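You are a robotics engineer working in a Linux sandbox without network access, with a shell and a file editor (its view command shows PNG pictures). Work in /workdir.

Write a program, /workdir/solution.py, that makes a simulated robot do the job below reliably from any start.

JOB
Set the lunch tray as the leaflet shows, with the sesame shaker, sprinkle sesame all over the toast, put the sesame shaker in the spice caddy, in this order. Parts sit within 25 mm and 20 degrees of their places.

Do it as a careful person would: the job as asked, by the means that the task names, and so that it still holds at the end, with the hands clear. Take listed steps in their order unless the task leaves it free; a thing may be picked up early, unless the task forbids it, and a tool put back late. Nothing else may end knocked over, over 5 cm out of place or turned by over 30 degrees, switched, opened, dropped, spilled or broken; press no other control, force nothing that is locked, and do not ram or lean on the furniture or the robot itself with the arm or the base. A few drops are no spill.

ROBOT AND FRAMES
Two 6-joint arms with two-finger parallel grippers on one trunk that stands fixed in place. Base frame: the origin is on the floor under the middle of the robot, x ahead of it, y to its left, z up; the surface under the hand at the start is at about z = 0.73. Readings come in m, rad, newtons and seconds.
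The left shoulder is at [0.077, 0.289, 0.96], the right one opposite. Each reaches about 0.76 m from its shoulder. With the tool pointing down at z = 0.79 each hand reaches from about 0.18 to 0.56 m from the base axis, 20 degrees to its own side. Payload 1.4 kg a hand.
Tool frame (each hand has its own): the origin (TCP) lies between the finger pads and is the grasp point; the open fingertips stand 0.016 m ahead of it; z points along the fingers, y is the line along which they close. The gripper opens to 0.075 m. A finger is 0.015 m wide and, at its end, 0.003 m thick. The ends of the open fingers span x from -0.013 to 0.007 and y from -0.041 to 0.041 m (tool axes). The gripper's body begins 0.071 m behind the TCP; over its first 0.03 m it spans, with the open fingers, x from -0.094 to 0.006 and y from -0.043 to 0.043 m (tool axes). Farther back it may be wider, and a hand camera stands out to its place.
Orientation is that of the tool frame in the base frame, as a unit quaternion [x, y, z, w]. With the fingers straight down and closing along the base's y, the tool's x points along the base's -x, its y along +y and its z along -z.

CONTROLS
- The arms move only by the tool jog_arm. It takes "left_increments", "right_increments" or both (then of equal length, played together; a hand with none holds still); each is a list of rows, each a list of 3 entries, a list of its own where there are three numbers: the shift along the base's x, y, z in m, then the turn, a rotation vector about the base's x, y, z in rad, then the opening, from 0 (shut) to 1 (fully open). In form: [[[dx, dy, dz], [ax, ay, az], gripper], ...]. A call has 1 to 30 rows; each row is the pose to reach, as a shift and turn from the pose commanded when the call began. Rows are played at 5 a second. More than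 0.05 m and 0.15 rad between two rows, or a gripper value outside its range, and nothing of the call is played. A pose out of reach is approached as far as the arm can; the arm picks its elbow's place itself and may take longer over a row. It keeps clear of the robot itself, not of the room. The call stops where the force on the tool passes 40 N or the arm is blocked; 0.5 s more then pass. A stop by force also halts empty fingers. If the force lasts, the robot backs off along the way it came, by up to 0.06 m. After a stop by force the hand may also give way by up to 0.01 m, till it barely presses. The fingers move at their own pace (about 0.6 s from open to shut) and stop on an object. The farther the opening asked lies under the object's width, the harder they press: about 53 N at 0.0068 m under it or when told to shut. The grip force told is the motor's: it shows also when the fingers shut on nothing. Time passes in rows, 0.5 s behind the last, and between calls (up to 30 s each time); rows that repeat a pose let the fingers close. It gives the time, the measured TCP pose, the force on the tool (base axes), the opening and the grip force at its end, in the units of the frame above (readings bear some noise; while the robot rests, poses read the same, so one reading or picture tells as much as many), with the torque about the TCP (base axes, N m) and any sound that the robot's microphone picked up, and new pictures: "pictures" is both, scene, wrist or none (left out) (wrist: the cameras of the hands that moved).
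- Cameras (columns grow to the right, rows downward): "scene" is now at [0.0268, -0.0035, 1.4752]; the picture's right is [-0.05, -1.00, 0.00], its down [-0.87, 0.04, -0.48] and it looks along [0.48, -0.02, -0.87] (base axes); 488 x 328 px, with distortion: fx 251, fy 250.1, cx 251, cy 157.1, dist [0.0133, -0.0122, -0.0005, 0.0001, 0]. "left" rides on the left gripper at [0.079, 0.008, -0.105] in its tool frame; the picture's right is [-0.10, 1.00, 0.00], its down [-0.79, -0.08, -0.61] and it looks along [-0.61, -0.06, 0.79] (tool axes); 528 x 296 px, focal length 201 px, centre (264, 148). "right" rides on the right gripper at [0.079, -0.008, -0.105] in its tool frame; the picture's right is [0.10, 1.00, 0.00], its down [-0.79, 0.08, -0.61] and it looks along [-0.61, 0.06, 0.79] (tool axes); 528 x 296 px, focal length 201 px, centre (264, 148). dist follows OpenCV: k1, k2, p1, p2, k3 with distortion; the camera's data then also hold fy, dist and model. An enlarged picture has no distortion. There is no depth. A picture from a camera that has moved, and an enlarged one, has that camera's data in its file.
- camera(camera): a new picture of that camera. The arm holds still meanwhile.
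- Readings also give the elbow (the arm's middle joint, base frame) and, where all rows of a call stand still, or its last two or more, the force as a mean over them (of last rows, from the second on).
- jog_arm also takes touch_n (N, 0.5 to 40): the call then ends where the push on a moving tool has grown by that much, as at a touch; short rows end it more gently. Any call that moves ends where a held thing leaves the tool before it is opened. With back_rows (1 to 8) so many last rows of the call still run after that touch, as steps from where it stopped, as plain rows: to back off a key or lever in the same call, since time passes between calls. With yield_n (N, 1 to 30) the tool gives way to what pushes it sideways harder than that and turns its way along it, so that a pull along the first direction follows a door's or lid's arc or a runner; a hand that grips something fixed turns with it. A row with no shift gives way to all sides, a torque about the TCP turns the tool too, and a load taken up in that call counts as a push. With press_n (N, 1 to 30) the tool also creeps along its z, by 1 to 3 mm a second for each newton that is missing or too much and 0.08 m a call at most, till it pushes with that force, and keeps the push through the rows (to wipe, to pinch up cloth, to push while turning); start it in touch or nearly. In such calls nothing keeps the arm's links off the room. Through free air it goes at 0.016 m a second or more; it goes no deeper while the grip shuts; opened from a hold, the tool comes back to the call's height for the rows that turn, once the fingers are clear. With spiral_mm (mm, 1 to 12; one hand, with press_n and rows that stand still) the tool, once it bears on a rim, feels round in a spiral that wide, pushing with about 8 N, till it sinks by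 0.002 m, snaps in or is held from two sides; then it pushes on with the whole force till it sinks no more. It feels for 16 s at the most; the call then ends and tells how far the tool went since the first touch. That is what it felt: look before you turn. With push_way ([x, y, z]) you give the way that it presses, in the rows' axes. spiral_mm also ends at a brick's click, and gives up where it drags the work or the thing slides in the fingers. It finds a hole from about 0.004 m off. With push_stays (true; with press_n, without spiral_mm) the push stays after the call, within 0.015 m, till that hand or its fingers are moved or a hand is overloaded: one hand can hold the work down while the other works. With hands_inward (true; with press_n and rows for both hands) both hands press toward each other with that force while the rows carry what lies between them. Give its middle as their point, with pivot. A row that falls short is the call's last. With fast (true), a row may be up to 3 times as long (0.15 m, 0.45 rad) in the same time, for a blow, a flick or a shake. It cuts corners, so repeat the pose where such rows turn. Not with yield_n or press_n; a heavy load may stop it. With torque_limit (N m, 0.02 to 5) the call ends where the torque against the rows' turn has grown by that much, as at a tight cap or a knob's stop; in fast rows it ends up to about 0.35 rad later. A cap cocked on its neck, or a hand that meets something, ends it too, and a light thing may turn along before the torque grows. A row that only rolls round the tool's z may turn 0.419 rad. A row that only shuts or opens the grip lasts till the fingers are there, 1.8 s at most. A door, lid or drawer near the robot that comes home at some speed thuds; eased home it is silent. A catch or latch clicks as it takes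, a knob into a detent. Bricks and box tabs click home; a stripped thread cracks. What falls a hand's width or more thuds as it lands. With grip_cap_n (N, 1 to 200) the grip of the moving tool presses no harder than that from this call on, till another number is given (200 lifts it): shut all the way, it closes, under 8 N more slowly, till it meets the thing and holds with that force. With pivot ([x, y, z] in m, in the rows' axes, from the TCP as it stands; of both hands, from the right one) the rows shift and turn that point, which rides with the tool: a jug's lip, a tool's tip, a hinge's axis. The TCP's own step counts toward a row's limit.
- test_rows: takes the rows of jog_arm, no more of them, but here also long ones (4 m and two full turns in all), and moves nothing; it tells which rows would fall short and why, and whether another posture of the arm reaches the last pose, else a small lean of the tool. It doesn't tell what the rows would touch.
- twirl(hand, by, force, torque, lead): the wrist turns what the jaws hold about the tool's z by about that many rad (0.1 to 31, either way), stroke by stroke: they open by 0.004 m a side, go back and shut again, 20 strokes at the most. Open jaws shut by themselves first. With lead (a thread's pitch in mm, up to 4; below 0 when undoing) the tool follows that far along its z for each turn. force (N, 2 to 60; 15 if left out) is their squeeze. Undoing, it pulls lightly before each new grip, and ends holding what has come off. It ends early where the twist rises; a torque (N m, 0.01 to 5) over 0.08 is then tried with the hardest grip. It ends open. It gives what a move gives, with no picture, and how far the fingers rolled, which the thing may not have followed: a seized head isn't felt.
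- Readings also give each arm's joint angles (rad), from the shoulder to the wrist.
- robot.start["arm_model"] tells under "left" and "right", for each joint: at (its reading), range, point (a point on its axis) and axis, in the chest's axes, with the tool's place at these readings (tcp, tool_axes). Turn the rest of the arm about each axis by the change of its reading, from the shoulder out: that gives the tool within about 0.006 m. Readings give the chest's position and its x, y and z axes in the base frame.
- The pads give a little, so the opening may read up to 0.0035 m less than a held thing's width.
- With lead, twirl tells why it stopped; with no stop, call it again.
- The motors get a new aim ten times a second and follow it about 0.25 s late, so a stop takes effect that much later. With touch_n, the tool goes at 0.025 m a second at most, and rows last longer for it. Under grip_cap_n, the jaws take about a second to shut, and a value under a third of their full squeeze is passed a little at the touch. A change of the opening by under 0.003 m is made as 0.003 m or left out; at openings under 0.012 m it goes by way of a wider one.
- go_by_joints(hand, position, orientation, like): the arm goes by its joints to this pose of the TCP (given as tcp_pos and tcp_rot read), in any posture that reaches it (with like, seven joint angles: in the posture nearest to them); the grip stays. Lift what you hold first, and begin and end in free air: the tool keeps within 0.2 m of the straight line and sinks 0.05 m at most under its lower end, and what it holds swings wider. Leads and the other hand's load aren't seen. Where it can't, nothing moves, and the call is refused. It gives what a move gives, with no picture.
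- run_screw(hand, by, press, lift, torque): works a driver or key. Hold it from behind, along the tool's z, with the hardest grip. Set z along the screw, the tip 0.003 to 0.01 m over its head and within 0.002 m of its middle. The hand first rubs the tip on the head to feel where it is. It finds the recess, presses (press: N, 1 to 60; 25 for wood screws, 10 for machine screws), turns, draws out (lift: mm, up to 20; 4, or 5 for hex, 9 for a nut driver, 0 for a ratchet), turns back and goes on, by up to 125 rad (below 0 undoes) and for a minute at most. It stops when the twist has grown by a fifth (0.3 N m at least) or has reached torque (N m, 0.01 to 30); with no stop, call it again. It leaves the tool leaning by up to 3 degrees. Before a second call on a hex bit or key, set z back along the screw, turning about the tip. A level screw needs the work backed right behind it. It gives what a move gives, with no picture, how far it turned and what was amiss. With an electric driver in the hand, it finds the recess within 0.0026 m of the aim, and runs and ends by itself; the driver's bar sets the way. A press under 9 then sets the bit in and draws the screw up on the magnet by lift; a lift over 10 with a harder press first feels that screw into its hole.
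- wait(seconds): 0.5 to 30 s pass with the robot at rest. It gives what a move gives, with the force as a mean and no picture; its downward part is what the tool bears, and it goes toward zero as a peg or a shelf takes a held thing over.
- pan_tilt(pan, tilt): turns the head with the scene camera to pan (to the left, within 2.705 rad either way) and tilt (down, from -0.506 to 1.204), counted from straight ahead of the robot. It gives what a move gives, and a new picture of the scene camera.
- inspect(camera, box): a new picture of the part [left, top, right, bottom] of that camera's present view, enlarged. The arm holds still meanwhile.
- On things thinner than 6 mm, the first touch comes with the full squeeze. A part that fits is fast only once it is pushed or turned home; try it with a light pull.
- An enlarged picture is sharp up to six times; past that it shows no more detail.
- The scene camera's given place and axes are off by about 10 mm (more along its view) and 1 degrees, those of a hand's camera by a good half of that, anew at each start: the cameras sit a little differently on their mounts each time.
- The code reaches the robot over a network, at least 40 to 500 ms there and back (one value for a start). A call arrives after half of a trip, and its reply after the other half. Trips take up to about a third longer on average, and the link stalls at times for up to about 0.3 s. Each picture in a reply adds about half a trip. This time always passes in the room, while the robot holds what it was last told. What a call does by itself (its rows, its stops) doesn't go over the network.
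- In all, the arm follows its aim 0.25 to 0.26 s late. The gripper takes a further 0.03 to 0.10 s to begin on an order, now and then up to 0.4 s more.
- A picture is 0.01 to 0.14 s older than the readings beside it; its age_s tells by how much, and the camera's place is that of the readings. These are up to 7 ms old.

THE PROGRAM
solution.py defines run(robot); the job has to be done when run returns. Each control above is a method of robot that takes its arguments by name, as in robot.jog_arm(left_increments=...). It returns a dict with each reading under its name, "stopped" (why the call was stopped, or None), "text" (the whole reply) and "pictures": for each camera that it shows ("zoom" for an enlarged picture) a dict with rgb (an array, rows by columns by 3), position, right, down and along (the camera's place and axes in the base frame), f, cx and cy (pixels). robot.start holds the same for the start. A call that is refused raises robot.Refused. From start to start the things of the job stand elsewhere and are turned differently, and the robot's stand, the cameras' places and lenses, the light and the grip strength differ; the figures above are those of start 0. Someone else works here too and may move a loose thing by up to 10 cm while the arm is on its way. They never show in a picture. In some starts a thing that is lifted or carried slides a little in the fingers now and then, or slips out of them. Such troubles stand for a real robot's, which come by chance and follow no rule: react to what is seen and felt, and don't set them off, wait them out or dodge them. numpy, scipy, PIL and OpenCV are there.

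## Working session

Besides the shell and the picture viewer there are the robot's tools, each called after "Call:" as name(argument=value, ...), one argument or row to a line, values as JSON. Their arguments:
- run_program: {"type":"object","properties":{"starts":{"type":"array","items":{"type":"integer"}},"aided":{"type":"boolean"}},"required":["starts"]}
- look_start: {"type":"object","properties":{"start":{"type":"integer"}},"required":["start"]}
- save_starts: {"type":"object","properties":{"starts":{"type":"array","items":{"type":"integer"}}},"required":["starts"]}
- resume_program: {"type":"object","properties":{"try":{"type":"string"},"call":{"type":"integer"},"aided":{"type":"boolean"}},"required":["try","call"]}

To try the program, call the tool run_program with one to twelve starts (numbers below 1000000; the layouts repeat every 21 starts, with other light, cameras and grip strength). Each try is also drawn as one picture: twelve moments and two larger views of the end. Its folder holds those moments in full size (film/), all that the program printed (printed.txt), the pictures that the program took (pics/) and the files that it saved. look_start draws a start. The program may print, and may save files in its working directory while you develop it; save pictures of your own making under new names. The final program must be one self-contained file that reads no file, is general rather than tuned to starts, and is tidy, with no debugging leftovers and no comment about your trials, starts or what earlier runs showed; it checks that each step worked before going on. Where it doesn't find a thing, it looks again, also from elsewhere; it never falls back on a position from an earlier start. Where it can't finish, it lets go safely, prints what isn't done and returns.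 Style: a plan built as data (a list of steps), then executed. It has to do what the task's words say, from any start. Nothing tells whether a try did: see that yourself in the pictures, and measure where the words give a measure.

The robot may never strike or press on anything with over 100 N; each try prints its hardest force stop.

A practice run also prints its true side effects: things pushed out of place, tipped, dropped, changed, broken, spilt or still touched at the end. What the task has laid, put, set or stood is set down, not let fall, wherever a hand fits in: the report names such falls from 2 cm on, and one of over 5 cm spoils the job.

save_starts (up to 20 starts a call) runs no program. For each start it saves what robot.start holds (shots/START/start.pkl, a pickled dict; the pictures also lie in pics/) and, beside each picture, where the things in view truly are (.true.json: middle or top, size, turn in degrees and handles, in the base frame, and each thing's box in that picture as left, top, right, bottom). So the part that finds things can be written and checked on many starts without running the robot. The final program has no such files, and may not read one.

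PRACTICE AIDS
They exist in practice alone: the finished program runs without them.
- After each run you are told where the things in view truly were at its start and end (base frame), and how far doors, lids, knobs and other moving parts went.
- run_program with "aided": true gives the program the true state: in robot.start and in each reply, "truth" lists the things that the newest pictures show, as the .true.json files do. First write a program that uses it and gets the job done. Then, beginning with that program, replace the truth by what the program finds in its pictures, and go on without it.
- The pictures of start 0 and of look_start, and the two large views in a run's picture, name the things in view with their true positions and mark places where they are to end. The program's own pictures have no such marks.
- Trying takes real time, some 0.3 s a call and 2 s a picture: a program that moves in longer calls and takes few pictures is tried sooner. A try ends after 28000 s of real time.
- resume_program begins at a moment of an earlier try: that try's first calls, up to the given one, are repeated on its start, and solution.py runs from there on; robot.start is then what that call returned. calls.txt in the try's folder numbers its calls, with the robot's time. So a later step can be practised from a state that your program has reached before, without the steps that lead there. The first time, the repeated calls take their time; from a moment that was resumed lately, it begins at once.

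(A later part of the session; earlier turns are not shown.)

```bash
cd /workdir; cat src/f_plan.py src/g_world.py
```

```text
# ---------------------------------------------------------------- keeping clear

SAFE_HEIGHT = TABLE + 0.15
PAD_X = -0.001


def finger_points(width):
    levels = [0.016, 0.006, -0.004, -0.02, -0.035, -0.05, -0.066, -0.085]
    x0, x1, thick = (np.interp(np.negative(levels), -FINGER[:, 0], column) for column in FINGER.T[1:])
    return np.array([[x, side * (width / 2 + t), z] for z, a, b, t in zip(levels, x0, x1, thick)
                     for x in np.linspace(a, b, int((b - a) / 0.018) + 2) for side in (-1, 1)])


def hand_balls(arm, q):
    """Centres and radii of balls round the gripper's body, its camera, the wrist and the forearm."""
    tools, joints, axes = arm.links(q)
    body = grid([-0.078, -0.055, -0.031, -0.008], [-0.028, 0.0, 0.028], [-0.088])
    stalk = [[0.025, 0, -0.112], [0.05, 0, -0.112], [0.087, 0.008 * SIDE[arm.hand], -0.115], [-0.044, 0, -0.125]]
    links = np.stack([joints[:, 4], joints[:, 4] + 0.05 * SIDE[arm.hand] * axes[:, 4], joints[:, 3],
                      0.7 * joints[:, 3] + 0.3 * joints[:, 2]], 1)
    radii = np.r_[[0.023] * len(body), 0.018, 0.018, 0.027, 0.042, 0.052, 0.042, 0.052, 0.05]
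    return np.concatenate([apply(tools, np.vstack([body, stalk])), links], 1), radii


def thing_points(name):
    """Points round the foot and the top of a thing, in its own frame."""
    if name == "straw":
        return grid([0.0], [0.0], [0.0, 0.03, 0.06])
    rings = [oblong(s.half_x, s.half_y, s.corner, z, s.x) for s in SOLIDS[name] for z in (0.0, s.top)]
    return np.unique(np.vstack(rings).round(4), axis=0)


def offsets(points, poses, near):
    """For each solid: which of the points are near it, how far they are beside it, and how far above it."""
    for name, pose in poses.items():
        local = (points - pose[:3, 3]).astype(np.float32) @ pose[:3, :3].astype(np.float32)
        for s in SOLIDS[name]:
            x, y, above = abs(local[:, 0] - s.x) - s.half_x, abs(local[:, 1] - s.y) - s.half_y, local[:, 2] - s.top
            which = np.flatnonzero((x < near) & (y < near) & (above < near))
            x, y = x[which] + s.corner, y[which] + s.corner
            beside = np.hypot(np.maximum(x, 0), np.maximum(y, 0)) + np.minimum(np.maximum(x, y), 0) - s.corner
            yield which, abs(beside + s.wall / 2) - s.wall / 2 if s.wall else beside, above[which]


def clearance(points, poses, radii=0.0, most=0.03):
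    """The least distance between each set of balls (sets x balls x 3) and the table or any thing."""
    flat = points.reshape(-1, 3)
    distance = flat[:, 2] - TABLE
    for which, beside, above in offsets(flat, poses, most + np.max(radii)):
        distance[which] = np.minimum(distance[which], np.maximum(beside, above))
    return np.minimum((distance.reshape(points.shape[:-1]) - radii).min(-1), most)


def rise_needed(points, poses, radii=0.0, margin=0.012):
    """How far each set of balls has to rise to pass over everything with a margin."""
    flat, room = points.reshape(-1, 3), np.broadcast_to(radii, points.shape[:-1]).ravel() + margin
    rise = TABLE + room - flat[:, 2]
    for which, beside, above in offsets(flat, poses, room.max() + 0.05):
        rise[which] = np.maximum(rise[which], np.where(beside < room[which], room[which] - above, -1.0))
    return rise.reshape(points.shape[:-1]).max(-1)


def hand_clearance(arm, q, width, poses, touching=None):
    """The hand's clearance at these joint angles; only its fingers may come to the thing that it is touching."""
    others = {name: pose for name, pose in poses.items() if name != touching}
    fingers = apply(arm.tool_at(q), finger_points(width))
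    centres, radii = hand_balls(arm, q)
    return np.minimum(clearance(fingers + 0.006 * UP, others), clearance(centres, poses, radii))


# ---------------------------------------------------------------- routes

def way_back(tools):
    """The shift that draws each hand back and raises it by 1."""
    way = UP - 2 * tools[..., :3, 2] * (tools[..., 2:3, 2] < -0.3)
    return way / way[..., 2:]


def raised(arm, q, height=SAFE_HEIGHT, inward=0.0):
    """Joint angles with the hand drawn back till all of it is over that height, as far as the joints allow."""
    tool = arm.tool_at(q)
    centres, radii = hand_balls(arm, q[None])
    rise = max(height - min(tool[2, 3] - 0.02, (centres[0, :, 2] - radii).min()), 0.0)
    out = unit((tool[:3, 3] - shoulder(arm.hand)) * [1, 1, 0])
    q = arm.joints(shifted(tool, rise * way_back(tool) - inward * out))[0]
    return np.clip(q, JOINT_LOW + [0.1, 0.1, 0.5, 0.1, 0.1, 0.1], JOINT_HIGH - 0.1)


def route(arm, goal, poses, width):
    """Stops that take the empty hand up, across and down to the goal's joint angles without touching anything."""
    best = (np.inf, None)
    for extra, pull_first, pull_last in product((0.0, 0.05), (0.0, 0.08, 0.2), (0.0, 0.08, 0.2)):
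        first = [raised(arm, arm.q, SAFE_HEIGHT + extra * (k > 0), pull_first * (k > 0)) for k in range(2)]
        last = [raised(arm, goal, SAFE_HEIGHT + extra * (k < 1), pull_last * (k < 1)) for k in range(2)]
        stops = [arm.q, *first, *last, goal]
        room = hand_clearance(arm, joint_line(*stops[1:-1]), width, poses).min()
        cost = abs(np.diff(stops, axis=0)).max(1).sum() - 200 * room
        if room > 0.004 and cost < best[0]:
            best = (cost, stops)
        if room >= 0.03:
            break
    if best[1] is None:
        raise Trouble("no clear way for the hand")
    return best[1]


def carry_route(arm, name, grip, start, goal, poses):
    """Joint angles that carry an upright thing from over start to over goal as low as the things between allow.

    Returns the cost, the joint angles and the heights over start and goal; None where there is no such way.
    """
    t = np.linspace(0, 1, 41)
    chord = goal[:3, 3] - start[:3, 3]
    side = np.cross(UP, chord) / (np.linalg.norm(chord[:2]) + 1e-6)
    spin = wrap(yaw_of(goal) - yaw_of(start))
    ways = [(0.0, 0.0)] + [(size * sign, size * sign * skew) for size in (0.05, 0.1, 0.17) for sign in (-1, 1)
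                           for skew in (0.0, -0.6, 0.6)]
    carried = np.vstack([thing_points(name), apply(grip, finger_points(HOLDS[name].width))])
    best = None
    for angle, (bow, skew) in product((spin, spin - 2 * np.pi * np.sign(spin)), ways):
        bulge = bow * np.sin(np.pi * t) + skew * np.sin(2 * np.pi * t)
        things = frame(start[:3, 3] + np.outer(t, chord) + np.outer(bulge, side), about(2, yaw_of(start) + t * angle))
        things[:, 2, 3] = TABLE
        q, room = arm.joints(shifted(things, 0.04 * UP) @ grip)
        if room.min() < -0.1:
            continue
        centres, radii = hand_balls(arm, q)
        rise = np.maximum(rise_needed(apply(things, carried), poses), rise_needed(centres - 0.04 * UP, poses, radii, 0.006))
        rise[[0, -1]] = np.maximum(rise[[0, -1]], np.array([start[2, 3], goal[2, 3]]) - TABLE + 0.012)
        length = np.linalg.norm(np.diff(things[:, :3, 3], axis=0), axis=1).sum() + 0.1 * abs(angle)
        rise = np.max(rise - 0.5 * np.maximum(abs(t[:, None] - t) * length - 0.02, 0), 1)
        q, room = arm.joints(shifted(things, np.outer(rise, UP)) @ grip)
        cost = 0.25 * length + 3 * rise.max() + 3 * rise.mean() + max(0.15 - room.min(), 0)
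        if room.min() > SPARE / 2 and abs(np.diff(q, axis=0)).max() < 0.4 and (best is None or cost < best[0]):
            best = (cost, q, TABLE + rise[[0, -1]])
    return best


# ---------------------------------------------------------------- grips

TILTS = np.radians([0, 12, -12, 24, -24, 34, -34, 42, -42, 50, -50, 56, -56])


def grips_for(name, leans=None):
    """Tool poses in the thing's frame, and what each costs for not being square to it."""
    hold, grips, costs = HOLDS[name], [], []
    for point, lean, tilt, flip in product(hold.points, leans or hold.leans, TILTS, (0.0, np.pi)):
        square = about(0, lean - hold.flare)
        rotation = square @ about(1, tilt) @ about(2, flip) @ DOWN
        lowest = max(((square.T @ rotation) @ [x, 0, FINGER[0, 0]])[2] for x in FINGER[0, 1:3])
        centre = ((square.T @ rotation) @ [PAD_X, 0, FINGER[0, 0]])[2]
        reach = hold.depth + (centre - lowest) * (hold.depth < 0.005)
        tip = point + reach * (square @ -UP if hold.flare or hold.depth < 0.005 else rotation[:, 2])
        grips.append(frame(tip - rotation @ [PAD_X, 0, FINGER[0, 0]], rotation))
        costs.append(0.5 * tilt ** 2 + 2 * abs(lean) + 10 * np.linalg.norm(np.subtract(point, hold.points[0])))
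    return np.array(grips), np.array(costs)


def spins_of(name):
    return frame(rotation=about(2, np.arange(HOLDS[name].spins) * 2 * np.pi / HOLDS[name].spins))


def standoff(name, thing, tools):
    """The tool poses drawn back from a grip till the fingertips are clear over the thing."""
    rise = thing[2, 3] + SOLIDS[name][0].top + 0.035 - tools[..., 2, 3]
    way = np.cross(tools[..., :3, 1], np.cross(UP, tools[..., :3, 1])) if HOLDS[name].width < 0.015 else way_back(tools)
    return shifted(tools, way * (rise / way[..., 2])[..., None])


def release_width(name):
    return min(max(HOLDS[name].width + 0.009, 0.013), HOLDS[name].opening)


def release_pose(name, thing, grips):
    """The tool poses that hold a thing at its place, or as little over it as keeps the fingertips off the floor."""
    lowest = apply(grips, finger_points(release_width(name)))[..., 2].min(-1)
    return shifted(thing @ grips, np.maximum(-lowest, 0)[..., None] * UP)


def grip_costs(arm, name, thing, tools, width, poses, spare=SPARE):
    """What it costs to come down to each tool pose at a thing, by the room to joint limits and to other things."""
    shape, tools = tools.shape[:-2], tools.reshape(-1, 4, 4)
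    (q, room), (q_over, room_over) = arm.joints(tools), arm.joints(standoff(name, thing, tools))
    room = np.minimum(room, room_over)
    costs, able = np.full(len(tools), np.inf), np.flatnonzero(room > spare)
    if len(able):
        poses = dict(poses, **{name: thing})
        free = np.minimum(*[hand_clearance(arm, joints[able], width, poses, name) for joints in (q, q_over)])
        costs[able] = np.where(free > 0.1 * spare - 0.003, 3 * ramp(free, 0.014, 0.0) ** 2 + 2 * ramp(room[able], 0.3, 0.0) ** 2, np.inf)
    return costs.reshape(shape)


def choose_grip(arms, name, start, goal, poses, further=None):
    """The cheapest (cost, arm, grip) that both takes the thing at start and sets it at goal; None if none does.

    further(arm, grip) is what a grip costs for the work between the two.
    """
    grips, costs = grips_for(name)
    spins, options = spins_of(name), []
    standing = {other: pose for other, pose in poses.items() if other != name}
    others = without(poses, name)
    for arm in arms:
        take = grip_costs(arm, name, start, start @ spins[:, None] @ grips, HOLDS[name].opening, standing)
        leave = grip_costs(arm, name, goal, release_pose(name, goal, spins[:, None] @ grips), release_width(name), others)
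        yaws = np.arange(len(spins)) * 2 * np.pi / len(spins)
        turning = 0.15 * abs(wrap(yaw_of(goal) - yaw_of(start) + yaws - yaws[:, None]))
        total = take[:, None] + leave + turning[..., None] + costs
        for g in np.flatnonzero(np.isfinite(total).any((0, 1))) if further else []:
            total[..., g] += further(arm, grips[g])
        for k in np.argsort(total, None)[np.arange(16) ** 2 % total.size]:
            i, j, g = np.unravel_index(k, total.shape)
            if np.isfinite(total[i, j, g]):
                options.append((total[i, j, g], arm, spins[i] @ grips[g], goal @ spins[j] @ inverse(spins[i])))
    for cost, arm, grip, end in sorted(options, key=lambda option: option[0]):
        way = carry_route(arm, name, grip, upright(start), end, others)
        if way:
            return cost + way[0], arm, grip
    return None


def free_spots(name, poses):
    """Points of the table and the tray where a thing can stand well clear of all else."""
    spots = grid(np.arange(0.24, 0.62, 0.02), np.arange(-0.56, 0.50, 0.02), [TABLE])
    spots[:, 2] = [floor_under(spot, poses) for spot in spots]
    radius = np.linalg.norm(thing_points(name)[:, :2], axis=1).max() + 0.016
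    foot = lathe(*[(r, 0.003) for r in np.linspace(0, radius, 8)])[::3]
    return spots[clearance(spots[:, None] + foot, without(poses, name)) > 0.002]


def floor_under(point, poses):
    """The height of what a thing with its middle at that point stands on."""
    for name in ("caddy", "tray"):
        floor = SOLIDS[name][0]
        if name in poses and np.all(abs(apply(inverse(poses[name]), point)[:2]) < floor[:2]):
            return TABLE + floor.top
    return TABLE


def spread_out(spots, count, spacing=0.05):
    """The first spots of a list that keep some distance from each other."""
    chosen = []
    for spot in spots:
        if len(chosen) < count and all(np.linalg.norm(spot - other) > spacing for other in chosen):
            chosen.append(spot)
    return chosen


def choose_relay(arms, name, goal, poses, further=None):
    """A free pose that one grip can bring the thing to, and another from there to its goal; None if there is none."""
    start, options = poses[name], []
    spots = free_spots(name, poses)
    spots = spots[np.argsort(np.linalg.norm(spots[:, :2] - (goal[:2, 3] + [0.36, -0.1]) / 2, axis=1))]
    yaws = yaw_of(start) + np.array([0.0, 0.5, -0.5] if SHAPES[name].period else [0.0])
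    for spot, yaw in product(spread_out(spots, 40), yaws):
        pose = frame(spot, about(2, yaw))
        first = choose_grip(arms, name, start, pose, poses)
        second = first and choose_grip(arms, name, pose, goal, dict(without(poses, name), **{name: pose}), further)
        if second:
            options.append((first[0] + second[0], pose))
        if len(options) == 5:
            break
    return min(options, key=lambda option: option[0])[1] if options else None


def sight_cost(arm, grip):
    """What a grip on the straw costs for the view that the hand's camera has of its tip."""
    camera = grip @ arm.mount
    tip = inverse(camera)[:3, 3]
    return (np.linalg.norm(camera[:2, 3]) / camera[2, 3]) ** 2 if -0.68 < tip[1] / tip[2] < -0.2 else np.inf


# ---------------------------------------------------------------- tipping the shaker

POUR_ANGLES = np.radians(np.linspace(0, 125, 11))
MOUTH = np.array([0.0, 0.0, 0.086])
SHAKER_POINTS = np.vstack([circle(0.021, 0.0, 8), circle(0.021, 0.055, 8), circle(0.012, 0.086, 4)])


def pour_poses(arm, grip, spots, poses, heading, spin):
    """The shaker's poses, as low as is clear: upright, tipping over the spots' middle, then tipped over each spot.

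    It tips toward heading, turned by spin about its own axis; both are columns, with a row of poses for each entry.
    """
    angles = np.r_[POUR_ANGLES, [POUR_ANGLES[-1]] * len(spots)]
    mouths = np.vstack([[spots.mean(0)] * len(POUR_ANGLES), spots])
    rotations = about(2, heading) @ about(1, angles) @ about(2, spin)
    shakers = frame(mouths - rotations @ MOUTH, rotations)
    q, room = arm.joints(shifted(shakers, 0.07 * UP) @ grip)
    shakers = shakers[(room.min(1) > 0) & (abs(np.diff(q, axis=1)).max((1, 2)) < 1.0)]
    if not len(shakers):
        return shakers
    flat = shakers.reshape(-1, 4, 4)
    carried = np.vstack([SHAKER_POINTS, apply(grip, finger_points(HOLDS["shaker"].width))])
    centres, radii = hand_balls(arm, arm.joints(flat @ grip)[0])
    rise = np.maximum(rise_needed(apply(flat, carried), poses, margin=0.022), rise_needed(centres, poses, radii, 0.014))
    return shifted(flat, np.outer(rise, UP)).reshape(shakers.shape)


def choose_pour(arm, grip, spots, poses):
    """The cheapest way to tip the shaker over the spots: its cost, and its row of pour_poses()."""
    turns = np.arange(24) * np.pi / 12
    heading, spin = (x.reshape(-1, 1) for x in np.meshgrid(turns, turns))
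    shakers = pour_poses(arm, grip, spots, without(poses, "shaker"), heading, spin)
    if not len(shakers):
        return np.inf, None
    room = arm.joints(shakers @ grip)[1].min(1)
    fall = (shakers[..., :3, :3] @ MOUTH + shakers[..., :3, 3])[:, len(POUR_ANGLES):, 2] - spots[:, 2]
    costs = np.where(room > SPARE, 20 * (fall.max(1) + fall.mean(1)) + 2 * ramp(room, 0.3, 0.0) ** 2, np.inf)
    return costs.min(), shakers[np.argmin(costs)]

# ---------------------------------------------------------------- knowing where things are

HEAD = (-0.08, 1.0)
TABLE_LOW, TABLE_HIGH = np.array([0.15, -0.74]), np.array([0.88, 0.62])
SEARCH_ORDER = ("tray", "leaflet", "plate", "toast", "bowl", "milk", "jelly", "mandarin", "salad", "spoon", "straw",
                "caddy", "shaker")
STANDS = {"spoon": ("rest", 0.012), "straw": ("holder", 0.005)}
ROBOT_POINTS = grid(np.linspace(-0.1, 0.16, 6), np.linspace(-0.44, 0.44, 30), [0.03, 0.128])


class World:
    """The poses of the things, kept up to date from the scene camera and the hands' cameras."""

    def __init__(self, robot):
        self.robot = robot
        self.arms = [Arm(robot, hand) for hand in SIDE]
        self.poses = {"robot": frame([0, 0, TABLE])}
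        self.missing, self.taken = set(SEARCH_ORDER), set()
        self.eye = self.gains = self.boxes = self.lens = None
        self.rounds = 0

    def shaped(self):
        """The things whose outlines can be fitted."""
        unfit = ("leaflet", "toast", *riders("milk", self.poses)) if "straw" not in [arm.held for arm in self.arms] else (
            "leaflet", "toast")
        return {name: pose for name, pose in self.poses.items() if name in SHAPES and name not in unfit}

    def put(self, name, pose):
        """Records a thing's pose, and that of what rides on it or holds it."""
        for rider in riders(name, self.poses):
            self.poses[rider] = pose @ inverse(self.poses[name]) @ self.poses[rider]
        if name in STANDS and name not in self.taken:
            self.poses[STANDS[name][0]] = pose
        self.poses[name] = pose

    def scene_view(self):
        """The table in one sharp picture, with the robot blocked out."""
        if self.boxes is None:
            whole = self.lens = View(self.robot.pan_tilt(pan=HEAD[0], tilt=HEAD[1])["pictures"]["scene"])
            width, height = (whole.size * 0.35).astype(int)
            top = int(np.clip(whole.project([0.93, 0, TABLE])[1], 0, whole.size[1] - 2 * height))
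            self.boxes = [[int(u), v, int(u + width), int(v + height)] for v in (top, int(top + height - 4))
                          for u in np.linspace(0, whole.size[0] - width, 3)]
        picture = stitch([self.robot.inspect(camera="scene", box=box)["pictures"]["zoom"] for box in self.boxes])
        if self.gains is None:
            self.gains = white_balance(picture)
        view = View(picture, self.gains, self.eye)
        view.blocked = cv2.dilate((picture["rgb"].max(2) == 0).astype(np.float32), np.ones((5, 5)))
        view.block(apply(self.poses["robot"], ROBOT_POINTS), 10)
        cube = grid([-0.05, 0.05], [-0.05, 0.05], [-0.05, 0.05])
        for arm in self.arms:
            tool, joints, _ = arm.links(arm.q)
            stations = np.vstack([joints[1:5], tool[:3, 3]])
            for a, b in zip(stations, stations[1:]):
                view.block(np.vstack([a + cube, b + cube]))
        return view

    def find(self, view, name):
        """A thing's pose in a view, sought where it was and then on the whole table; None if it isn't there."""
        if name == "straw" and "straw" in self.taken and "milk" in self.poses and sticks_out(view, self.poses["milk"]):
            return shifted(self.poses["milk"], SEAT * UP)
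        regions = [(TABLE_LOW, TABLE_HIGH)]
        if name == "toast":
            regions = [self.poses["plate"][:2, 3] + [[-0.015], [0.015]]] if "plate" in self.poses else []
        elif name in self.poses:
            regions.insert(0, self.poses[name][:2, 3] + [[-0.14], [0.14]])
        lift = STANDS[name][1] if name in STANDS and name not in self.taken else 0.0
        yaws = np.arange(-2.2, -0.9, 0.025) if name == "leaflet" else None
        for low, high in regions:
            score, pose = detect(view, name, low, high, TABLE + lift, yaws)
            if score > SHAPES[name].needs:
                if name not in ("tray", "caddy", "leaflet"):
                    pose[2, 3] = floor_under(pose[:3, 3], self.poses) + lift
                if name == "tray":
                    facing = yaw_of(self.poses[name]) if name in self.poses else np.radians(-125)
                    pose[:3, :3] = about(2, facing + wrap(yaw_of(pose) - facing, np.pi))
                return pose
        return None

    def scan(self, view, names, camera=None):
        """Finds the named things in a view and fits them to their outlines."""
        blocked, found = view.blocked, []
        for name in SEARCH_ORDER:
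            pose = self.find(view, name) if name in names else None
            if pose is not None:
                self.put(name, pose)
                found.append(name)
            if (pose is not None or name not in names and name in self.poses) and name not in ("tray", "plate"):
                body = "plate" if name == "toast" else name
                view.block(apply(self.poses[body], SHAPES[body].points), 0)
        view.blocked = blocked
        spreads = {name: looseness(0.008, 0, 0, 0.1 * bool(SHAPES[name].period)) for name in found if name in self.shaped()}
        if spreads:
            poses, _, _ = fit(view, self.shaped(), spreads, camera)
            for name in spreads:
                self.put(name, poses[name])
        self.missing = (self.missing | set(names)) - set(found)

    def survey(self):
        """Parks the empty hands and finds everything anew."""
        for arm in self.arms:
            if not arm.held:
                self.park(arm)
        view = self.scene_view()
        if self.eye is None:
            self.scan(view, SEARCH_ORDER, (view.given, looseness(0.001, 0.015, 0.02, 0.001)))
            self.eye = self.lens.pose = view.pose
        self.scan(view, [name for name in SEARCH_ORDER if name not in [arm.held for arm in self.arms]])

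    def require(self, name):
        """Makes sure that a thing has been found, with the hands' cameras if the scene camera doesn't show it."""
        if name in self.missing:
            raise Trouble(f"the {name} isn't found")

    def bare_spots(self):
        """Which of the toast's spots show too few seeds."""
        if not self.rounds:
            return np.ones(len(TOAST_SPOTS), bool)
        toast, cell = self.poses["toast"], 0.0006
        middle = self.lens.project(toast[:3, 3] + 0.02 * UP)
        box = np.r_[middle - [51, 34], middle + [51, 34]].astype(int).tolist()
        view = View(self.robot.inspect(camera="scene", box=box)["pictures"]["zoom"], self.gains, self.eye)
        corner = toast[:2, 3] - 0.1
        plan = view.plan_view(view.rgb, toast[2, 3] + 0.02, corner, (334, 334), cell)
        seeds = specks(plan) * cell + corner
        counts = np.array([np.sum(np.linalg.norm(seeds - spot[:2], axis=1) < 0.017) for spot in apply(toast, TOAST_SPOTS)])
        return counts < 15

    def park(self, arm):
        goal = joints_for(arm.hand, frame([0.10, 0.62 * SIDE[arm.hand], 0.94], about(2, 1.45 * SIDE[arm.hand]) @ DOWN))[0]
        if abs(goal - arm.q).max() > 0.15:
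            arm.follow(joint_line(*route(arm, goal, self.poses, arm.width)))

    def hand_view(self, arm, box=None):
        view = arm.view(box)
        view.block(apply(self.poses["robot"], ROBOT_POINTS), 4)
        return view

    def look(self, arm, target=None):
        """Fits the hand's camera and the things that it sees to each other; tells how well each was seen."""
        view = self.hand_view(arm)
        expected, spread, _ = arm.camera()
        if arm.held:
            self.put(arm.held, arm.tool @ inverse(arm.grip))
        poses = self.shaped()
        spreads = {name: looseness(0.005 if name in (target, "caddy") else 0.002, 0.0005, 0.003,
                                   0.03 * bool(SHAPES[name].period))
                   for name in poses if name != arm.held and name not in self.missing}
        spreads["tray"] = looseness(0.001, 0.0005, 0.002, 0.005)
        doubt = np.sqrt(np.trace(spread[3:, 3:]))
        if doubt > 0.02:
            align(view, {name: poses[name] for name in spreads}, min(2.5 * doubt, 0.16))
        poses, seen, information = fit(view, poses, spreads, (expected, spread))
        if target in seen and seen[target][1] > 10 and seen[target][0] < 0.3:
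            raise Trouble(f"the {target} isn't where it was")
        arm.learn(view.pose, information)
        for name in spreads:
            if seen[name][0] > 0.5:
                self.put(name, poses[name])
        if arm.held:
            seen[arm.held] = self.feel(arm, view)
        return seen

    def feel(self, arm, view):
        """Fits the held thing's pose in the hand."""
        name, pose = arm.held, arm.tool @ inverse(arm.grip)
        lever = arm.tool[:3, 3] - pose[:3, 3]
        spread = looseness(0.003, 0.002, 0.08, 0.05 * bool(SHAPES[name].period or HOLDS[name].flare), lever)
        poses, seen, _ = fit(view, {name: pose}, {name: spread}, reaches=(12, 8, 5, 3, 2, 2))
        if seen[name][0] > 0.4:
            arm.grip = inverse(poses[name]) @ arm.tool
        self.put(name, arm.tool @ inverse(arm.grip))
        return seen[name]

    def calibrate(self, arm):
        """Finds the camera's place on the hand from the fingertips, then the arm's errors from views of the tray."""
        side, middle = SIDE[arm.hand], self.poses["tray"][:3, 3]
        spot = np.array([np.clip(middle[0] - 0.03, 0.29, 0.42), middle[1] + 0.05 * side, 0.90])
        arm.opening, mount = OPENING, None
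        for roll, tilt in ((0.0, 0.0), (-0.9, -0.25), (0.6, -0.3)):
            goal = arm.joints(frame(spot, about(2, side * roll) @ about(1, tilt) @ DOWN))[0]
            arm.follow(joint_line(*route(arm, goal, self.poses, OPENING)))
            if mount is None:
                reply = self.robot.inspect(camera=arm.hand, box=[158, 60, 370, 179])
                arm.gains = white_balance(reply["pictures"]["zoom"])
                mount = fit_mount(View(reply["pictures"]["zoom"], arm.gains), chain(arm.hand, arm.q)[0], arm.width)
                arm.mount = arm.mount if mount is None else mount
            self.look(arm)
        arm.calibrated = True
        self.poses["robot"] = arm.model(arm.q, arm.errors)[0] @ frame([0, 0, TABLE])
```

```bash
cd /workdir; cat src/c_vision.py src/d_arm.py dev/log.py; cat runs/019_start0/calls.txt | sed -n 170,178p | cut -c1-400
```

```text
# ---------------------------------------------------------------- pictures

TRAY_HUE = np.array([1.0, 0.81, 0.29])


class View:
    """A picture with its pinhole camera; the camera's frame has x right, y down and z along."""

    def __init__(self, picture, gains=(1.0, 1.0, 1.0), pose=None):
        self.rgb = picture["rgb"].astype(np.float32) * np.float32(gains)
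        self.given = frame(picture["position"], Rotation.from_matrix(
            np.c_[picture["right"], picture["down"], picture["along"]]).as_matrix())
        self.pose = self.given if pose is None else pose
        self.f, self.centre = picture["f"], np.array([picture["cx"], picture["cy"]]) - 0.5
        self.size = np.array(self.rgb.shape[1::-1])
        self.blocked = np.zeros(self.rgb.shape[:2], np.float32)
        self.layers = {}

    def local(self, points):
        return (np.asarray(points) - self.pose[:3, 3]) @ self.pose[:3, :3]

    def project(self, points):
        p = self.local(points)
        return self.f * p[..., :2] / np.maximum(p[..., 2:], 1e-3) + self.centre

    def rays(self, pixels):
        p = (np.asarray(pixels, float) - self.centre) / self.f
        return unit(np.concatenate([p, np.ones_like(p[..., :1])], -1) @ self.pose[:3, :3].T)

    def on_level(self, pixels, z):
        rays = self.rays(pixels)
        return self.pose[:3, 3] + rays * ((z - self.pose[2, 3]) / rays[..., 2:])

    def mask(self, points, margin=0):
        """Where the convex hull of the points lies in the picture."""
        mask = np.zeros(self.rgb.shape[:2], np.uint8)
        points = points[self.local(points)[:, 2] > 0.01]
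        if len(points) > 2:
            hull = cv2.convexHull(np.round(self.project(points)).astype(np.int32))
            cv2.fillConvexPoly(mask, hull, 1)
            if margin:
                cv2.polylines(mask, [hull], True, 1, 2 * margin)
        return mask.astype(np.float32)

    def block(self, points, margin=3):
        self.blocked = np.maximum(self.blocked, self.mask(points, margin))

    def layer(self, colour):
        """How much each pixel is of that colour, from 0 to 1."""
        if not self.layers:
            r, g, b = np.moveaxis(cv2.GaussianBlur(self.rgb, (0, 0), 0.6) + 3.0, -1, 0)
            gr, br = g / r, b / r
            wood = (abs(gr - 0.70) < 0.05) & (abs(br - 0.42) < 0.08)
            level = np.median(r[wood]) if wood.mean() > 0.02 else 150.0
            near = [cv2.blur(x.astype(np.float32), (int(self.f / 4), int(self.f / 4))) for x in (wood * r, wood)]
            shade = r * (near[1] + 0.02) / (near[0] + 0.02 * level)
            m = self.layers
            m["blue"] = ramp(br, 1.1, 1.4) * ramp(gr, 0.95, 1.1) * ramp(b / g, 1.05, 1.2) * ramp(b, 30, 50)
            m["purple"] = ramp(b / g, 1.12, 1.35) * ramp(gr, 0.95, 0.82) * ramp(br, 0.7, 0.9)
            m["green"] = ramp(gr, 0.92, 1.2) * ramp(g / b, 1.1, 1.25)
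            m["pale"] = ramp(br, 0.53, 0.72) * ramp(r / level, 0.4, 0.55) * ramp(gr, 0.72, 0.8) * (1 - m["green"])
            m["yellow"] = ramp(gr - br, 0.37, 0.47) * ramp(gr, 0.70, 0.75) * ramp(gr, 1.0, 0.92)
            m["orange"] = ramp(gr, 0.63, 0.56) * ramp(br, 0.32, 0.22) * ramp(gr - br, 0.17, 0.25)
            m["red"] = ramp(gr, 0.56, 0.42) * ramp(gr - br, 0.27, 0.19) * ramp(br, 0.7, 0.55)
            m["dark"] = ramp(shade, 0.85, 0.65) * ramp(gr, 0.88, 0.8) * ramp(gr, 0.45, 0.52) * ramp(br, 0.2, 0.27)
            m["collar"] = np.maximum(m["green"], ramp(np.maximum(r, g) / level, 0.25, 0.15))
            m["crumb"] = 1 - m["pale"]
            m["carton"] = np.minimum(m["pale"] + m["blue"], 1)
            m["cup"] = np.minimum(m["pale"] + m["purple"], 1)
        return self.layers[colour]

    def plan_view(self, image, z, corner, shape, cell):
        """The image as it would lie on the level z: rows along the base's y, columns along its x."""
        k = np.array([[self.f, 0, self.centre[0]], [0, self.f, self.centre[1]], [0, 0, 1]])
        plane = np.c_[[cell, 0, 0], [0, cell, 0], np.r_[corner, z] - self.pose[:3, 3]]
        return cv2.warpPerspective(image, k @ self.pose[:3, :3].T @ plane, tuple(shape),
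                                   flags=cv2.INTER_LINEAR | cv2.WARP_INVERSE_MAP)


def sample(image, pixels, outside=0.0):
    pixels = np.asarray(pixels, np.float32)
    flat = pixels.reshape(-1, pixels.shape[-2], 2)
    values = cv2.remap(image, flat, None, cv2.INTER_LINEAR, borderValue=outside)
    return values.reshape(pixels.shape[:-1] + image.shape[2:])


def stitch(tiles):
    """One picture from enlarged parts of one camera's view."""
    f = tiles[0]["f"]
    spans = np.array([np.array([-t["cx"], -t["cy"], t["rgb"].shape[1] - t["cx"], t["rgb"].shape[0] - t["cy"]])
                      * f / t["f"] for t in tiles])
    low = spans[:, :2].min(0)
    size = (spans[:, 2:].max(0) - low).astype(int)
    rgb = np.zeros((size[1], size[0], 3), np.uint8)
    for t in tiles:
        k = f / t["f"]
        move = np.array([[k, 0, k * (0.5 - t["cx"]) - low[0] - 0.5], [0, k, k * (0.5 - t["cy"]) - low[1] - 0.5]])
        cv2.warpAffine(t["rgb"], move, tuple(size), rgb, cv2.INTER_LINEAR, cv2.BORDER_TRANSPARENT)
    return dict(tiles[0], rgb=rgb, f=f, cx=-low[0], cy=-low[1])


def white_balance(picture):
    """Gains that give the tray its usual hue."""
    rgb = picture["rgb"].reshape(-1, 3).astype(float) + 1
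    hue = rgb / rgb[:, :1]
    tray = (hue[:, 1] - hue[:, 2] > 0.44) & (abs(hue[:, 1] - 0.81) < 0.1) & (rgb[:, 0] > 100) & (rgb[:, 0] < 250)
    return TRAY_HUE / np.median(hue[tray], 0) if tray.sum() > 500 else np.ones(3)


def specks(plan):
    """Where a picture of the toast shows small spots that are darker or bluer than what is round them."""
    smooth = cv2.GaussianBlur(plan, (0, 0), 0.8)
    ground = cv2.medianBlur(np.clip(smooth, 0, 255).astype(np.uint8), 13).astype(np.float32)
    contrast = np.maximum(ground[..., 0] - smooth[..., 0], smooth[..., 2] - ground[..., 2]) / (ground[..., 0] + 10)
    return np.argwhere((contrast > 0.1) & (contrast == cv2.dilate(contrast, np.ones((3, 3)))))[:, ::-1]


def sticks_out(view, milk):
    """Whether a straw is seen to stand in the milk's hole."""
    leans = np.linspace(-0.2, 0.2, 17)
    ways = grid(leans, leans, [1.0])[:, None] * np.linspace(0.008, 0.045, 12)[:, None]
    return sample(view.layer("red"), view.project(apply(milk, ways + MILK_TOP * UP))).mean(1).max() > 0.55


def detect(view, name, low, high, z, yaws=None):
    """How well the best upright pose of a thing with its middle between two corners matches, and that pose."""
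    shape = SHAPES[name]
    radius = max(np.linalg.norm(points[:, :2], axis=1).max() for _, _, points in shape.probes)
    cell = 0.005 if radius > 0.15 else 0.0025
    reach = int(radius / cell) + 2
    corner = np.asarray(low) - reach * cell
    size = ((np.asarray(high) - low) / cell).astype(int) + 2 * reach + 1
    free = 1 - view.blocked
    plans = [[view.plan_view(image, z + points[0, 2], corner, size, cell) for image in (view.layer(colour) * free, free)]
             for colour, _, points in shape.probes]
    if yaws is None:
        yaws = [0.0] if shape.period is None else np.arange(0, shape.period, 2.0 / reach)
    best = (-np.inf, None)
    for yaw in yaws:
        total = 0.0
        for (plan, shown), (_, weight, points) in zip(plans, shape.probes):
            cells = np.round(points @ about(2, yaw).T / cell).astype(int) + reach
            kernel = np.zeros((2 * reach + 1,) * 2, np.float32)
            np.add.at(kernel, (cells[:, 1], cells[:, 0]), 1 / len(points))
            match, share = (cv2.matchTemplate(image, kernel, cv2.TM_CCORR) for image in (plan, shown))
            total = total + weight * match / np.maximum(0.8 * share + 0.2, 0.6 if weight > 0 else 0.0)
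        _, score, _, at = cv2.minMaxLoc(total)
        if score > best[0]:
            best = (score, frame(np.r_[low + np.array(at) * cell, z], about(2, yaw)))
    return best


def outline(view, points, spacing=5.0, most=70):
    """Points on the seen edge of a convex body, with their outward directions in the picture."""
    points = points[view.local(points)[:, 2] > 0.02]
    if len(points) < 3:
        return np.zeros((0, 3)), np.zeros((0, 2))
    pixels = view.project(points)
    ring = cv2.convexHull(pixels.astype(np.float32), returnPoints=False).ravel()
    ahead = np.roll(ring, -1)
    steps = pixels[ahead] - pixels[ring]
    lengths = np.linalg.norm(steps, axis=1) + 1e-9
    ends = np.cumsum(lengths)
    along = np.linspace(0, ends[-1], int(np.clip(ends[-1] / spacing, 16, 1500)), endpoint=False)
    k = np.searchsorted(ends, along, "right")
    share = 1 - (ends[k] - along) / lengths[k]
    found = points[ring[k]] + share[:, None] * (points[ahead[k]] - points[ring[k]])
    normals = steps[k] @ [[0, -1], [1, 0]] / lengths[k, None]
    pixels = view.project(found)
    inside = np.flatnonzero(np.all((pixels > 4) & (pixels < view.size - 5), 1))
    inside = inside[::len(inside) // most + 1]
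    return found[inside], normals[inside]


def visible_edges(view, poses, names):
    """(name, colour, points, normals) of each outline, without what the robot or a nearer thing hides."""
    edges, hidden = [], view.blocked
    order = sorted(poses, key=lambda n: np.inf if n == "tray" else np.linalg.norm(
        apply(poses[n], SHAPES[n].points).mean(0) - view.pose[:3, 3]))
    for name in order:
        for colour, points in SHAPES[name].outlines if name in names else []:
            found, normals = outline(view, apply(poses[name], points))
            if len(found):
                free = sample(hidden, view.project(found)) < 0.5
                if free.sum() > 3:
                    edges.append((name, colour, found[free], normals[free]))
        if SHAPES[name].hides:
            hidden = np.maximum(hidden, view.mask(apply(poses[name], SHAPES[name].points), 2))
    return edges


def find_edges(view, colour, points, normals, reach):
    """How far out along each normal the colour ends (pixels), and how clearly."""
    steps = np.arange(-reach - 3, reach + 3.1, 0.5)
    pixels = view.project(points)
    profile = sample(view.layer(colour), pixels[:, None] + steps[:, None] * normals[:, None])
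    drop = (profile[:, 1:-11] + profile[:, 3:-9] - profile[:, 9:-3] - profile[:, 11:-1]) / 2
    k = np.argmax(drop * np.exp(-0.5 * (steps[6:-6] / reach) ** 2), 1)
    offset, clarity = steps[6:-6][k], drop[np.arange(len(k)), k]
    fine = np.arange(-3, 3.1, 0.5)
    rgb = sample(view.rgb, pixels[:, None] + (offset[:, None] + fine)[..., None] * normals[:, None])
    change = rgb[:, -3:].mean(1) - rgb[:, :3].mean(1)
    slope = np.maximum(np.einsum("nkc,nc->nk", np.diff(rgb, axis=1), change), 0) ** 2
    offset = offset + slope @ (fine[1:] - 0.25) / (slope.sum(1) + 1e-9)
    return offset, clarity * (sample(view.blocked, pixels + offset[:, None] * normals, 1.0) < 0.5)


def align(view, poses, span):
    """Turns the view's camera by up to span (rad) so that the known things lie on their edges."""
    edges = visible_edges(view, poses, [n for n in poses if n != "leaflet"])
    steps = np.linspace(-span, span, 2 * int(span / 0.012) + 1)
    turns = grid(steps, steps, steps[::3] - steps[::3].mean())
    matrices, score = turn(turns), -2.0 * np.sum((turns / span) ** 2, 1)
    for _, colour, points, normals in edges:
        p = view.local(points[::2]) @ matrices
        pixels = view.f * p[..., :2] / np.maximum(p[..., 2:], 1e-3) + view.centre
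        layer = cv2.GaussianBlur(view.layer(colour), (0, 0), 1.5)
        seen = sample(view.blocked, pixels, 1.0) < 0.5
        score += (seen * (sample(layer, pixels - 3 * normals[::2]) - sample(layer, pixels + 3 * normals[::2]))).sum(1)
    view.pose = view.pose @ frame(rotation=matrices[np.argmax(score)])


def fit(view, poses, spreads, camera=None, reaches=(8, 5, 3, 2, 2)):
    """Moves the things, and the camera if it has a prior, till the outlines lie on the picture's edges.

    spreads gives, for each thing to use, how far its pose may be off (the covariance of a twist);
    camera is (expected pose, 6 x 6 covariance). Returns the new poses, the share of each outline that
    was found and the number of its points in view, and the information that the picture gave on the camera.
    """
    poses, first, names = dict(poses), dict(poses), list(spreads)
    column = {name: 6 + 6 * k for k, name in enumerate(names)}
    size = 6 + 6 * len(names)
    prior = block_diag(np.zeros((6, 6)), *[np.linalg.inv(spreads[name]) for name in names])
    expected, trust = (view.pose, np.eye(6) * 1e14) if camera is None else (camera[0], np.linalg.inv(camera[1]))
    for reach in reaches:
        blocks, seen = [], {name: np.zeros(2) for name in names}
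        for name, colour, points, normals in visible_edges(view, poses, names):
            offset, clarity = find_edges(view, colour, points, normals, reach)
            seen[name] += np.sum((clarity > 0.25) & (abs(offset) < 1.5)), len(points)
            p = view.local(points)
            pull = view.f / p[:, 2:] * np.c_[normals, -np.sum(normals * p[:, :2], 1) / p[:, 2]] @ view.pose[:3, :3].T
            rows = np.zeros((len(points), size))
            rows[:, :6] = -np.c_[pull, np.cross(points - view.pose[:3, 3], pull)]
            rows[:, column[name]:column[name] + 6] = np.c_[pull, np.cross(points - poses[name][:3, 3], pull)]
            blocks.append((rows, offset, ramp(clarity, 0.15, 0.45)))
        back = prior @ np.concatenate([np.zeros(6)] + [gap(poses[n], first[n]) for n in names])
        step = np.zeros(size)
        for scale in (reach, reach / 2, reach / 3, reach / 4):
            normal, right = prior.copy(), back.copy()
            for rows, offset, weight in blocks:
                weight = weight / (1 + ((offset - rows @ step) / max(scale, 0.7)) ** 2) ** 2
                mean, share = weight @ rows, 1 / (weight.sum() + 10.0)  # blur widens a whole outline alike
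                normal += rows.T @ (rows * weight[:, None]) - share * np.outer(mean, mean)
                right += rows.T @ (offset * weight) - share * mean * (weight @ offset)
            shown = normal[:6, :6] - normal[:6, 6:] @ np.linalg.solve(normal[6:, 6:], normal[6:, :6])
            normal[:6, :6] += trust
            right[:6] += trust @ gap(view.pose, expected)
            step = np.linalg.solve(normal, right)
        view.pose = nudged(view.pose, step[:6])
        for name in names:
            poses[name] = nudged(poses[name], step[column[name]:column[name] + 6])
    return poses, {name: (hits / max(count, 1), count) for name, (hits, count) in seen.items()}, shown


# ---------------------------------------------------------------- the robot's build

OPENING = 0.075
WRIST_TO_TCP = np.array([0.044, 0.0, 0.1665])
UPPER_ARM, FOREARM, FOREARM_BEND, WRIST_LINK = 0.264, 0.25224, 0.2402, 0.074
JOINT_LOW = np.array([-2.583, -1.536, 0.035, -1.536, 0.035, -2.059])
JOINT_HIGH = np.array([3.019, 2.059, 3.054, 1.536, 3.107, 2.059])
FINGERTIP = np.array([0.005, 0.0017, 0.016])
# A finger's sections: z, x from, x to, thickness.
FINGER = np.array([[0.016, -0.008, 0.006, 0.003], [-0.004, -0.020, 0.007, 0.007], [-0.066, -0.082, 0.009, 0.028],
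                   [-0.085, -0.094, 0.009, 0.029]])


def shoulder(hand):
    return np.array([0.06, 0.3 * SIDE[hand], 0.96])


def chain(hand, joints):
    """The tool's pose, and a point on each joint's axis with that axis, for any array of joint angles."""
    s, q = SIDE[hand], np.moveaxis(np.asarray(joints, float), -1, 0)
    links = (([0, 0, 0], 2, -s, q[0]), ([0.02, 0, 0], 1, 1, q[1]), ([0, 0, UPPER_ARM], 1, 1, q[2]),
             ([-0.06, 0, 0.245], 1, 1, q[3]), ([0, 0, WRIST_LINK], 0, -s, q[4] - np.pi / 2), ([0, 0, 0], 2, -s, q[5]))
    pose, points, axes = frame(shoulder(hand)), [], []
    for offset, axis, sign, angle in links:
        pose = pose @ frame(offset, about(axis, sign * angle))
        points.append(pose[..., :3, 3])
        axes.append(sign * pose[..., :3, axis])
    return pose @ frame(WRIST_TO_TCP), np.stack(points, -2), np.stack(axes, -2)


def joints_for(hand, tool):
    """Joint angles for tool poses, and the room (rad) that is left to the nearest limit; below 0 is out of reach."""
    s, rotation = SIDE[hand], tool[..., :3, :3]
    wrist = tool[..., :3, 3] - rotation @ WRIST_TO_TCP - shoulder(hand)
    azimuth = np.arctan2(wrist[..., 1], wrist[..., 0])
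    local = about(2, -azimuth) @ rotation
    pitch = np.arctan2(local[..., 0, 2], local[..., 2, 2]) % (2 * np.pi)
    out = np.hypot(wrist[..., 0], wrist[..., 1]) - 0.02 - WRIST_LINK * np.sin(pitch)
    up = wrist[..., 2] - WRIST_LINK * np.cos(pitch)
    stretch = (out ** 2 + up ** 2 - UPPER_ARM ** 2 - FOREARM ** 2) / (2 * UPPER_ARM * FOREARM)
    bend = np.arccos(np.clip(stretch, -1, 1))
    lift = np.arctan2(out, up) - np.arctan2(FOREARM * np.sin(bend), UPPER_ARM + FOREARM * np.cos(bend))
    joints = np.stack([-s * azimuth, lift, bend + FOREARM_BEND, pitch - lift - bend - FOREARM_BEND,
                       np.pi / 2 + s * np.arcsin(np.clip(local[..., 1, 2], -1, 1)),
                       -s * np.arctan2(local[..., 1, 0], local[..., 1, 1])], -1)
    room = np.minimum(joints - JOINT_LOW, JOINT_HIGH - joints).min(-1)
    return joints, np.minimum(room, 1.5 * (0.97 - stretch))


def finger_corners(width, side):
    return np.array([[x, side * (width / 2 + y), z] for z, x0, x1, thick in FINGER for x in (x0, x1) for y in (0, thick)])


BODY_CORNERS = grid([-0.094, 0.009], [-0.045, 0.045], [-0.071, -0.105])


def fingertips_in(view):
    """The pixels of the two open fingers' tips, seen against the tray."""
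    warmth = cv2.GaussianBlur(view.rgb[..., 0] - view.rgb[..., 2], (0, 0), 0.8)
    fingers = cv2.morphologyEx((warmth < 0.33 * np.median(warmth)).astype(np.uint8), cv2.MORPH_OPEN, np.ones((2, 2)))
    _, parts = cv2.connectedComponents(fingers)
    tips = []
    for half in np.array_split(np.arange(view.size[0]), 2):
        foot = parts[-3, half]
        if not foot.any():
            return None
        v, u = np.nonzero(parts == np.bincount(foot[foot > 0]).argmax())
        top = v <= v.min() + 2
        tips.append([u[top].mean(), v.min() + 2.5 - top.sum() / (v == v.min() + 2).sum()])
    return np.array(tips)


def fit_mount(view, tool, width):
    """The camera's true pose on the hand, from where it sees the fingertips; None if they aren't seen."""
    pixels = fingertips_in(view)
    if pixels is None:
        return None
    given = inverse(tool) @ view.given
    tips = np.array([(FINGERTIP + [0, width / 2, 0]) * [1, side, 1] for side in (-1, 1)])
    spread = np.array([0.008, 0.008, 0.008, 0.01, 0.01, 0.01])

    def misfit(twist):
        view.pose = nudged(given, twist)
        return np.r_[(view.project(tips) - pixels).ravel() / 0.7, twist / spread]

    result = least_squares(misfit, np.zeros(6), x_scale=spread)
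    return nudged(given, result.x) if result.cost < 40 else None


# ---- dev logging (not part of the final program)
import pickle,sys,traceback,time
NAMES={'tray':'lunch tray','plate':'toast plate','bowl':'goulash bowl','salad':'sprout salad dish','milk':'small milk pack','mandarin':'mandarin','jelly':'grape jelly cup','spoon':'school spoon','straw':'drinking straw','shaker':'sesame shaker','caddy':'caddy','toast':'honey toast'}
np.set_printoptions(precision=1,suppress=True,linewidth=200)
LOG=open('log.txt','w'); STATE={'n':0,'truth':{},'pic':0,'clock':0}
def log(*a): print('[%d]'%STATE['n'],*a,file=LOG,flush=True)
def _tr(r):
    for t in r.get('truth',None) or []:
        old=STATE['truth'].get(t['name']); STATE['truth'][t['name']]=t
        if old and t['name']!='honey toast' and NAMES.get(STATE.get('last'))!=t['name']:
            a,b=(np.array(x.get('centre',x.get('top'))) for x in (old,t))
            if np.linalg.norm(a-b)>0.005: log('  MOVED',t['name'],a*1000,'->',b*1000,'tilt',t.get('tilt'),'yaw',old.get('yaw'),t.get('yaw'))
class Spy:
    def __init__(s,robot):
        s.r=robot; s.start=robot.start; s.Refused=robot.Refused; _tr(robot.start)
    def __getattr__(s,k):
        f=getattr(s.r,k)
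        def g(**kw):
            r=f(**kw); STATE['n']+=1; STATE['reply']=r; _tr(r)
            for h in SIDE:
                if h+'_force' in r: STATE[h]=np.array(r[h+'_force'])
            extra=[l for l in r.get('text','').split('\n') if not l.startswith(('left_','right_','clock','chest','head','left joints','right joints'))]
            if k not in('inspect','camera','pan_tilt','test_rows') and (extra or r.get('stopped')): log('  !',k,r.get('stopped'),' | '.join(extra)[:300])
            return r
        return g
def truth_of(n):
    t=STATE['truth'].get(NAMES.get(n))
    return '' if not t else 'TRUE %s z0 %s tilt %s yaw %s'%(t.get('centre',t.get('top')),t.get('foot_top_z',[0])[0],t.get('tilt'),t.get('yaw'))
def overlay(view,poses,tag):
    im=np.clip(view.rgb,0,255).astype(np.uint8); im[view.blocked>0]=im[view.blocked>0]//4*3
    for name,col,pts,nrm in visible_edges(view,poses,list(poses)):
        for u in view.project(pts): cv2.circle(im,tuple(np.round(u*16).astype(int)),12,(0,255,255),-1,cv2.LINE_AA,4)
    cv2.putText(im,'%d %s'%(STATE['n'],tag),(4,28),0,0.45,(255,0,255),1,cv2.LINE_AA)
    cv2.imwrite('v%03d.jpg'%STATE['n'],im[...,::-1],[1,88])
def wrap_after(owner,name,after,before=None):
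    f=getattr(owner,name) if not isinstance(owner,dict) else owner[name]
    def g(*a,**k):
        if before: before(*a,**k)
        out=f(*a,**k)
        if after: after(out,*a,**k)
        return out
    if isinstance(owner,dict): owner[name]=g
    else: setattr(owner,name,g)
G=globals()
def _ti(self,*a): Exception.__init__(self,*a); log('TROUBLE',*a)
Trouble.__init__=_ti
def _hv(out,w,arm,box=None): STATE['view']=out; STATE['before']=arm.tool; STATE['fits']=[]
wrap_after(World,'hand_view',_hv)
def _fit(out,*a,**k): STATE.setdefault('fits',[]).append(out)
wrap_after(G,'fit',_fit)
_look0=World.look
def _look(w,arm,target=None):
    try: return _look0(w,arm,target)
    finally:
        d=gap(STATE['before'],arm.tool)*1000; n=arm.held or target; s=''; seen={}
        for f in STATE['fits']: seen.update(f[1])
        if n in w.poses: s='%s pos %s tilt %.1f %s'%(n,w.poses[n][:3,3]*1000,np.degrees(tilt_of(w.poses[n])),truth_of(n))
        log('look',arm.hand[0],target,'d',d.round().astype(int),' '.join('%s %.2f/%d'%(k[:3],*v) for k,v in seen.items() if v[1]),'|',s)
        overlay(STATE['view'],w.shaped(),str(n))
World.look=_look
def _se(out,w,arm):
    overlay(STATE['view'],{'milk':w.poses['milk']},'end %s'%(out[0]*1000)); st=arm.tool@inverse(arm.grip)
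    log('end',out[0]*1000,'model tip',(st-w.poses['milk'])[:3,3]*1000,'F',STATE[arm.hand],truth_of('straw'))
wrap_after(G,'straw_end',_se)
wrap_after(G,'enter_hole',lambda out,*a: log('ENTER',out))
wrap_after(G,'sticks_out',lambda out,*a: log('sticks_out',out))
def _scan(out,w,view,names,camera=None):
    log('scan missing',w.missing or '',' '.join('%s%.2f'%(k[:3],v) for k,v in STATE.pop('sc',{}).items())); overlay(view,{k:v for k,v in w.poses.items() if k in SHAPES},'scan')
wrap_after(World,'scan',_scan)
def _det(out,view,name,*a,**k): STATE.setdefault('sc',{})[name]=out[0]
wrap_after(G,'detect',_det)
def _reach(out,arm,tool,*a,**k):
    e=gap(arm.tool,tool)*1000
    if np.linalg.norm(e[:3])>2.5 or abs(STATE[arm.hand]).max()>7: log('  reach err',e,'F',STATE[arm.hand])
wrap_after(Arm,'reach',_reach)
def _fing(out,arm,opening,force=200): log('  fingers %.3f'%opening,'width %.4f'%arm.width,'grip',STATE['reply'][arm.hand+'_grip_force'],'F',STATE[arm.hand])
wrap_after(Arm,'fingers',_fing)
def _mount(out,view,tool,width): log('mount',None if out is None else gap(inverse(tool)@view.given,out)*1000)
wrap_after(G,'fit_mount',_mount)
def _take(w,arm,name,grip): STATE['last']=None; log('TAKE',name,arm.hand,'tilt %.0f'%(180-np.degrees(tilt_of(grip))),'at',grip[:3,3]*1000,'cpu %.0f'%time.process_time())
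wrap_after(G,'take',None,_take)
def _hov(w,arm,*a,**k): STATE['last']=arm.held
wrap_after(G,'hover',None,_hov)
wrap_after(G,'choose_relay',lambda out,*a,**k: log('RELAY',None if out is None else out[:3,3]*1000))
wrap_after(G,'carry_route',lambda out,*a,**k: STATE.__setitem__('way',out))
wrap_after(G,'travel',lambda out,w,arm,g: out and log('  travel heights',(STATE['way'][2]-TABLE)*1000,'cost %.2f'%STATE['way'][0]))
def _specks(out,plan):
    im=np.clip(plan,0,255).astype(np.uint8); raw=im.copy()
    for u in out: im[u[1],u[0]]=(0,255,255)
    cv2.imwrite('t%03d.png'%STATE['n'],np.hstack([raw,im])[...,::-1]); log('specks',len(out))
wrap_after(G,'specks',_specks)
wrap_after(World,'bare_spots',lambda out,w: w.rounds and log('bare',out.astype(int)))
_run0=run
def run(robot):
    try: _run0(Spy(robot))
    except Exception: print(traceback.format_exc()[-600:])
    log('END cpu %.0f'%time.process_time())
    T=STATE['truth']
    if 'lunch tray' in T:
        t=T['lunch tray']; y=np.radians(t['yaw']); y=np.radians(-125)+wrap(y+np.radians(125),np.pi); tr=frame(t['centre'],about(2,y))
        log('FINAL',' '.join('%s%s'%(s.thing[:3],((apply(inverse(tr),T[NAMES[s.thing]]['centre'])-s.place)[:2]*1000).round().astype(int)) for s in PLAN if s.anchor=='tray'))
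170 350.1 s camera
171 352.1 s jog_arm
172 352.5 s camera
173 354.4 s jog_arm
174 357.0 s jog_arm
175 360.9 s jog_arm
176 362.6 s jog_arm
177 366.6 s jog_arm
178 370.8 s jog_arm
```

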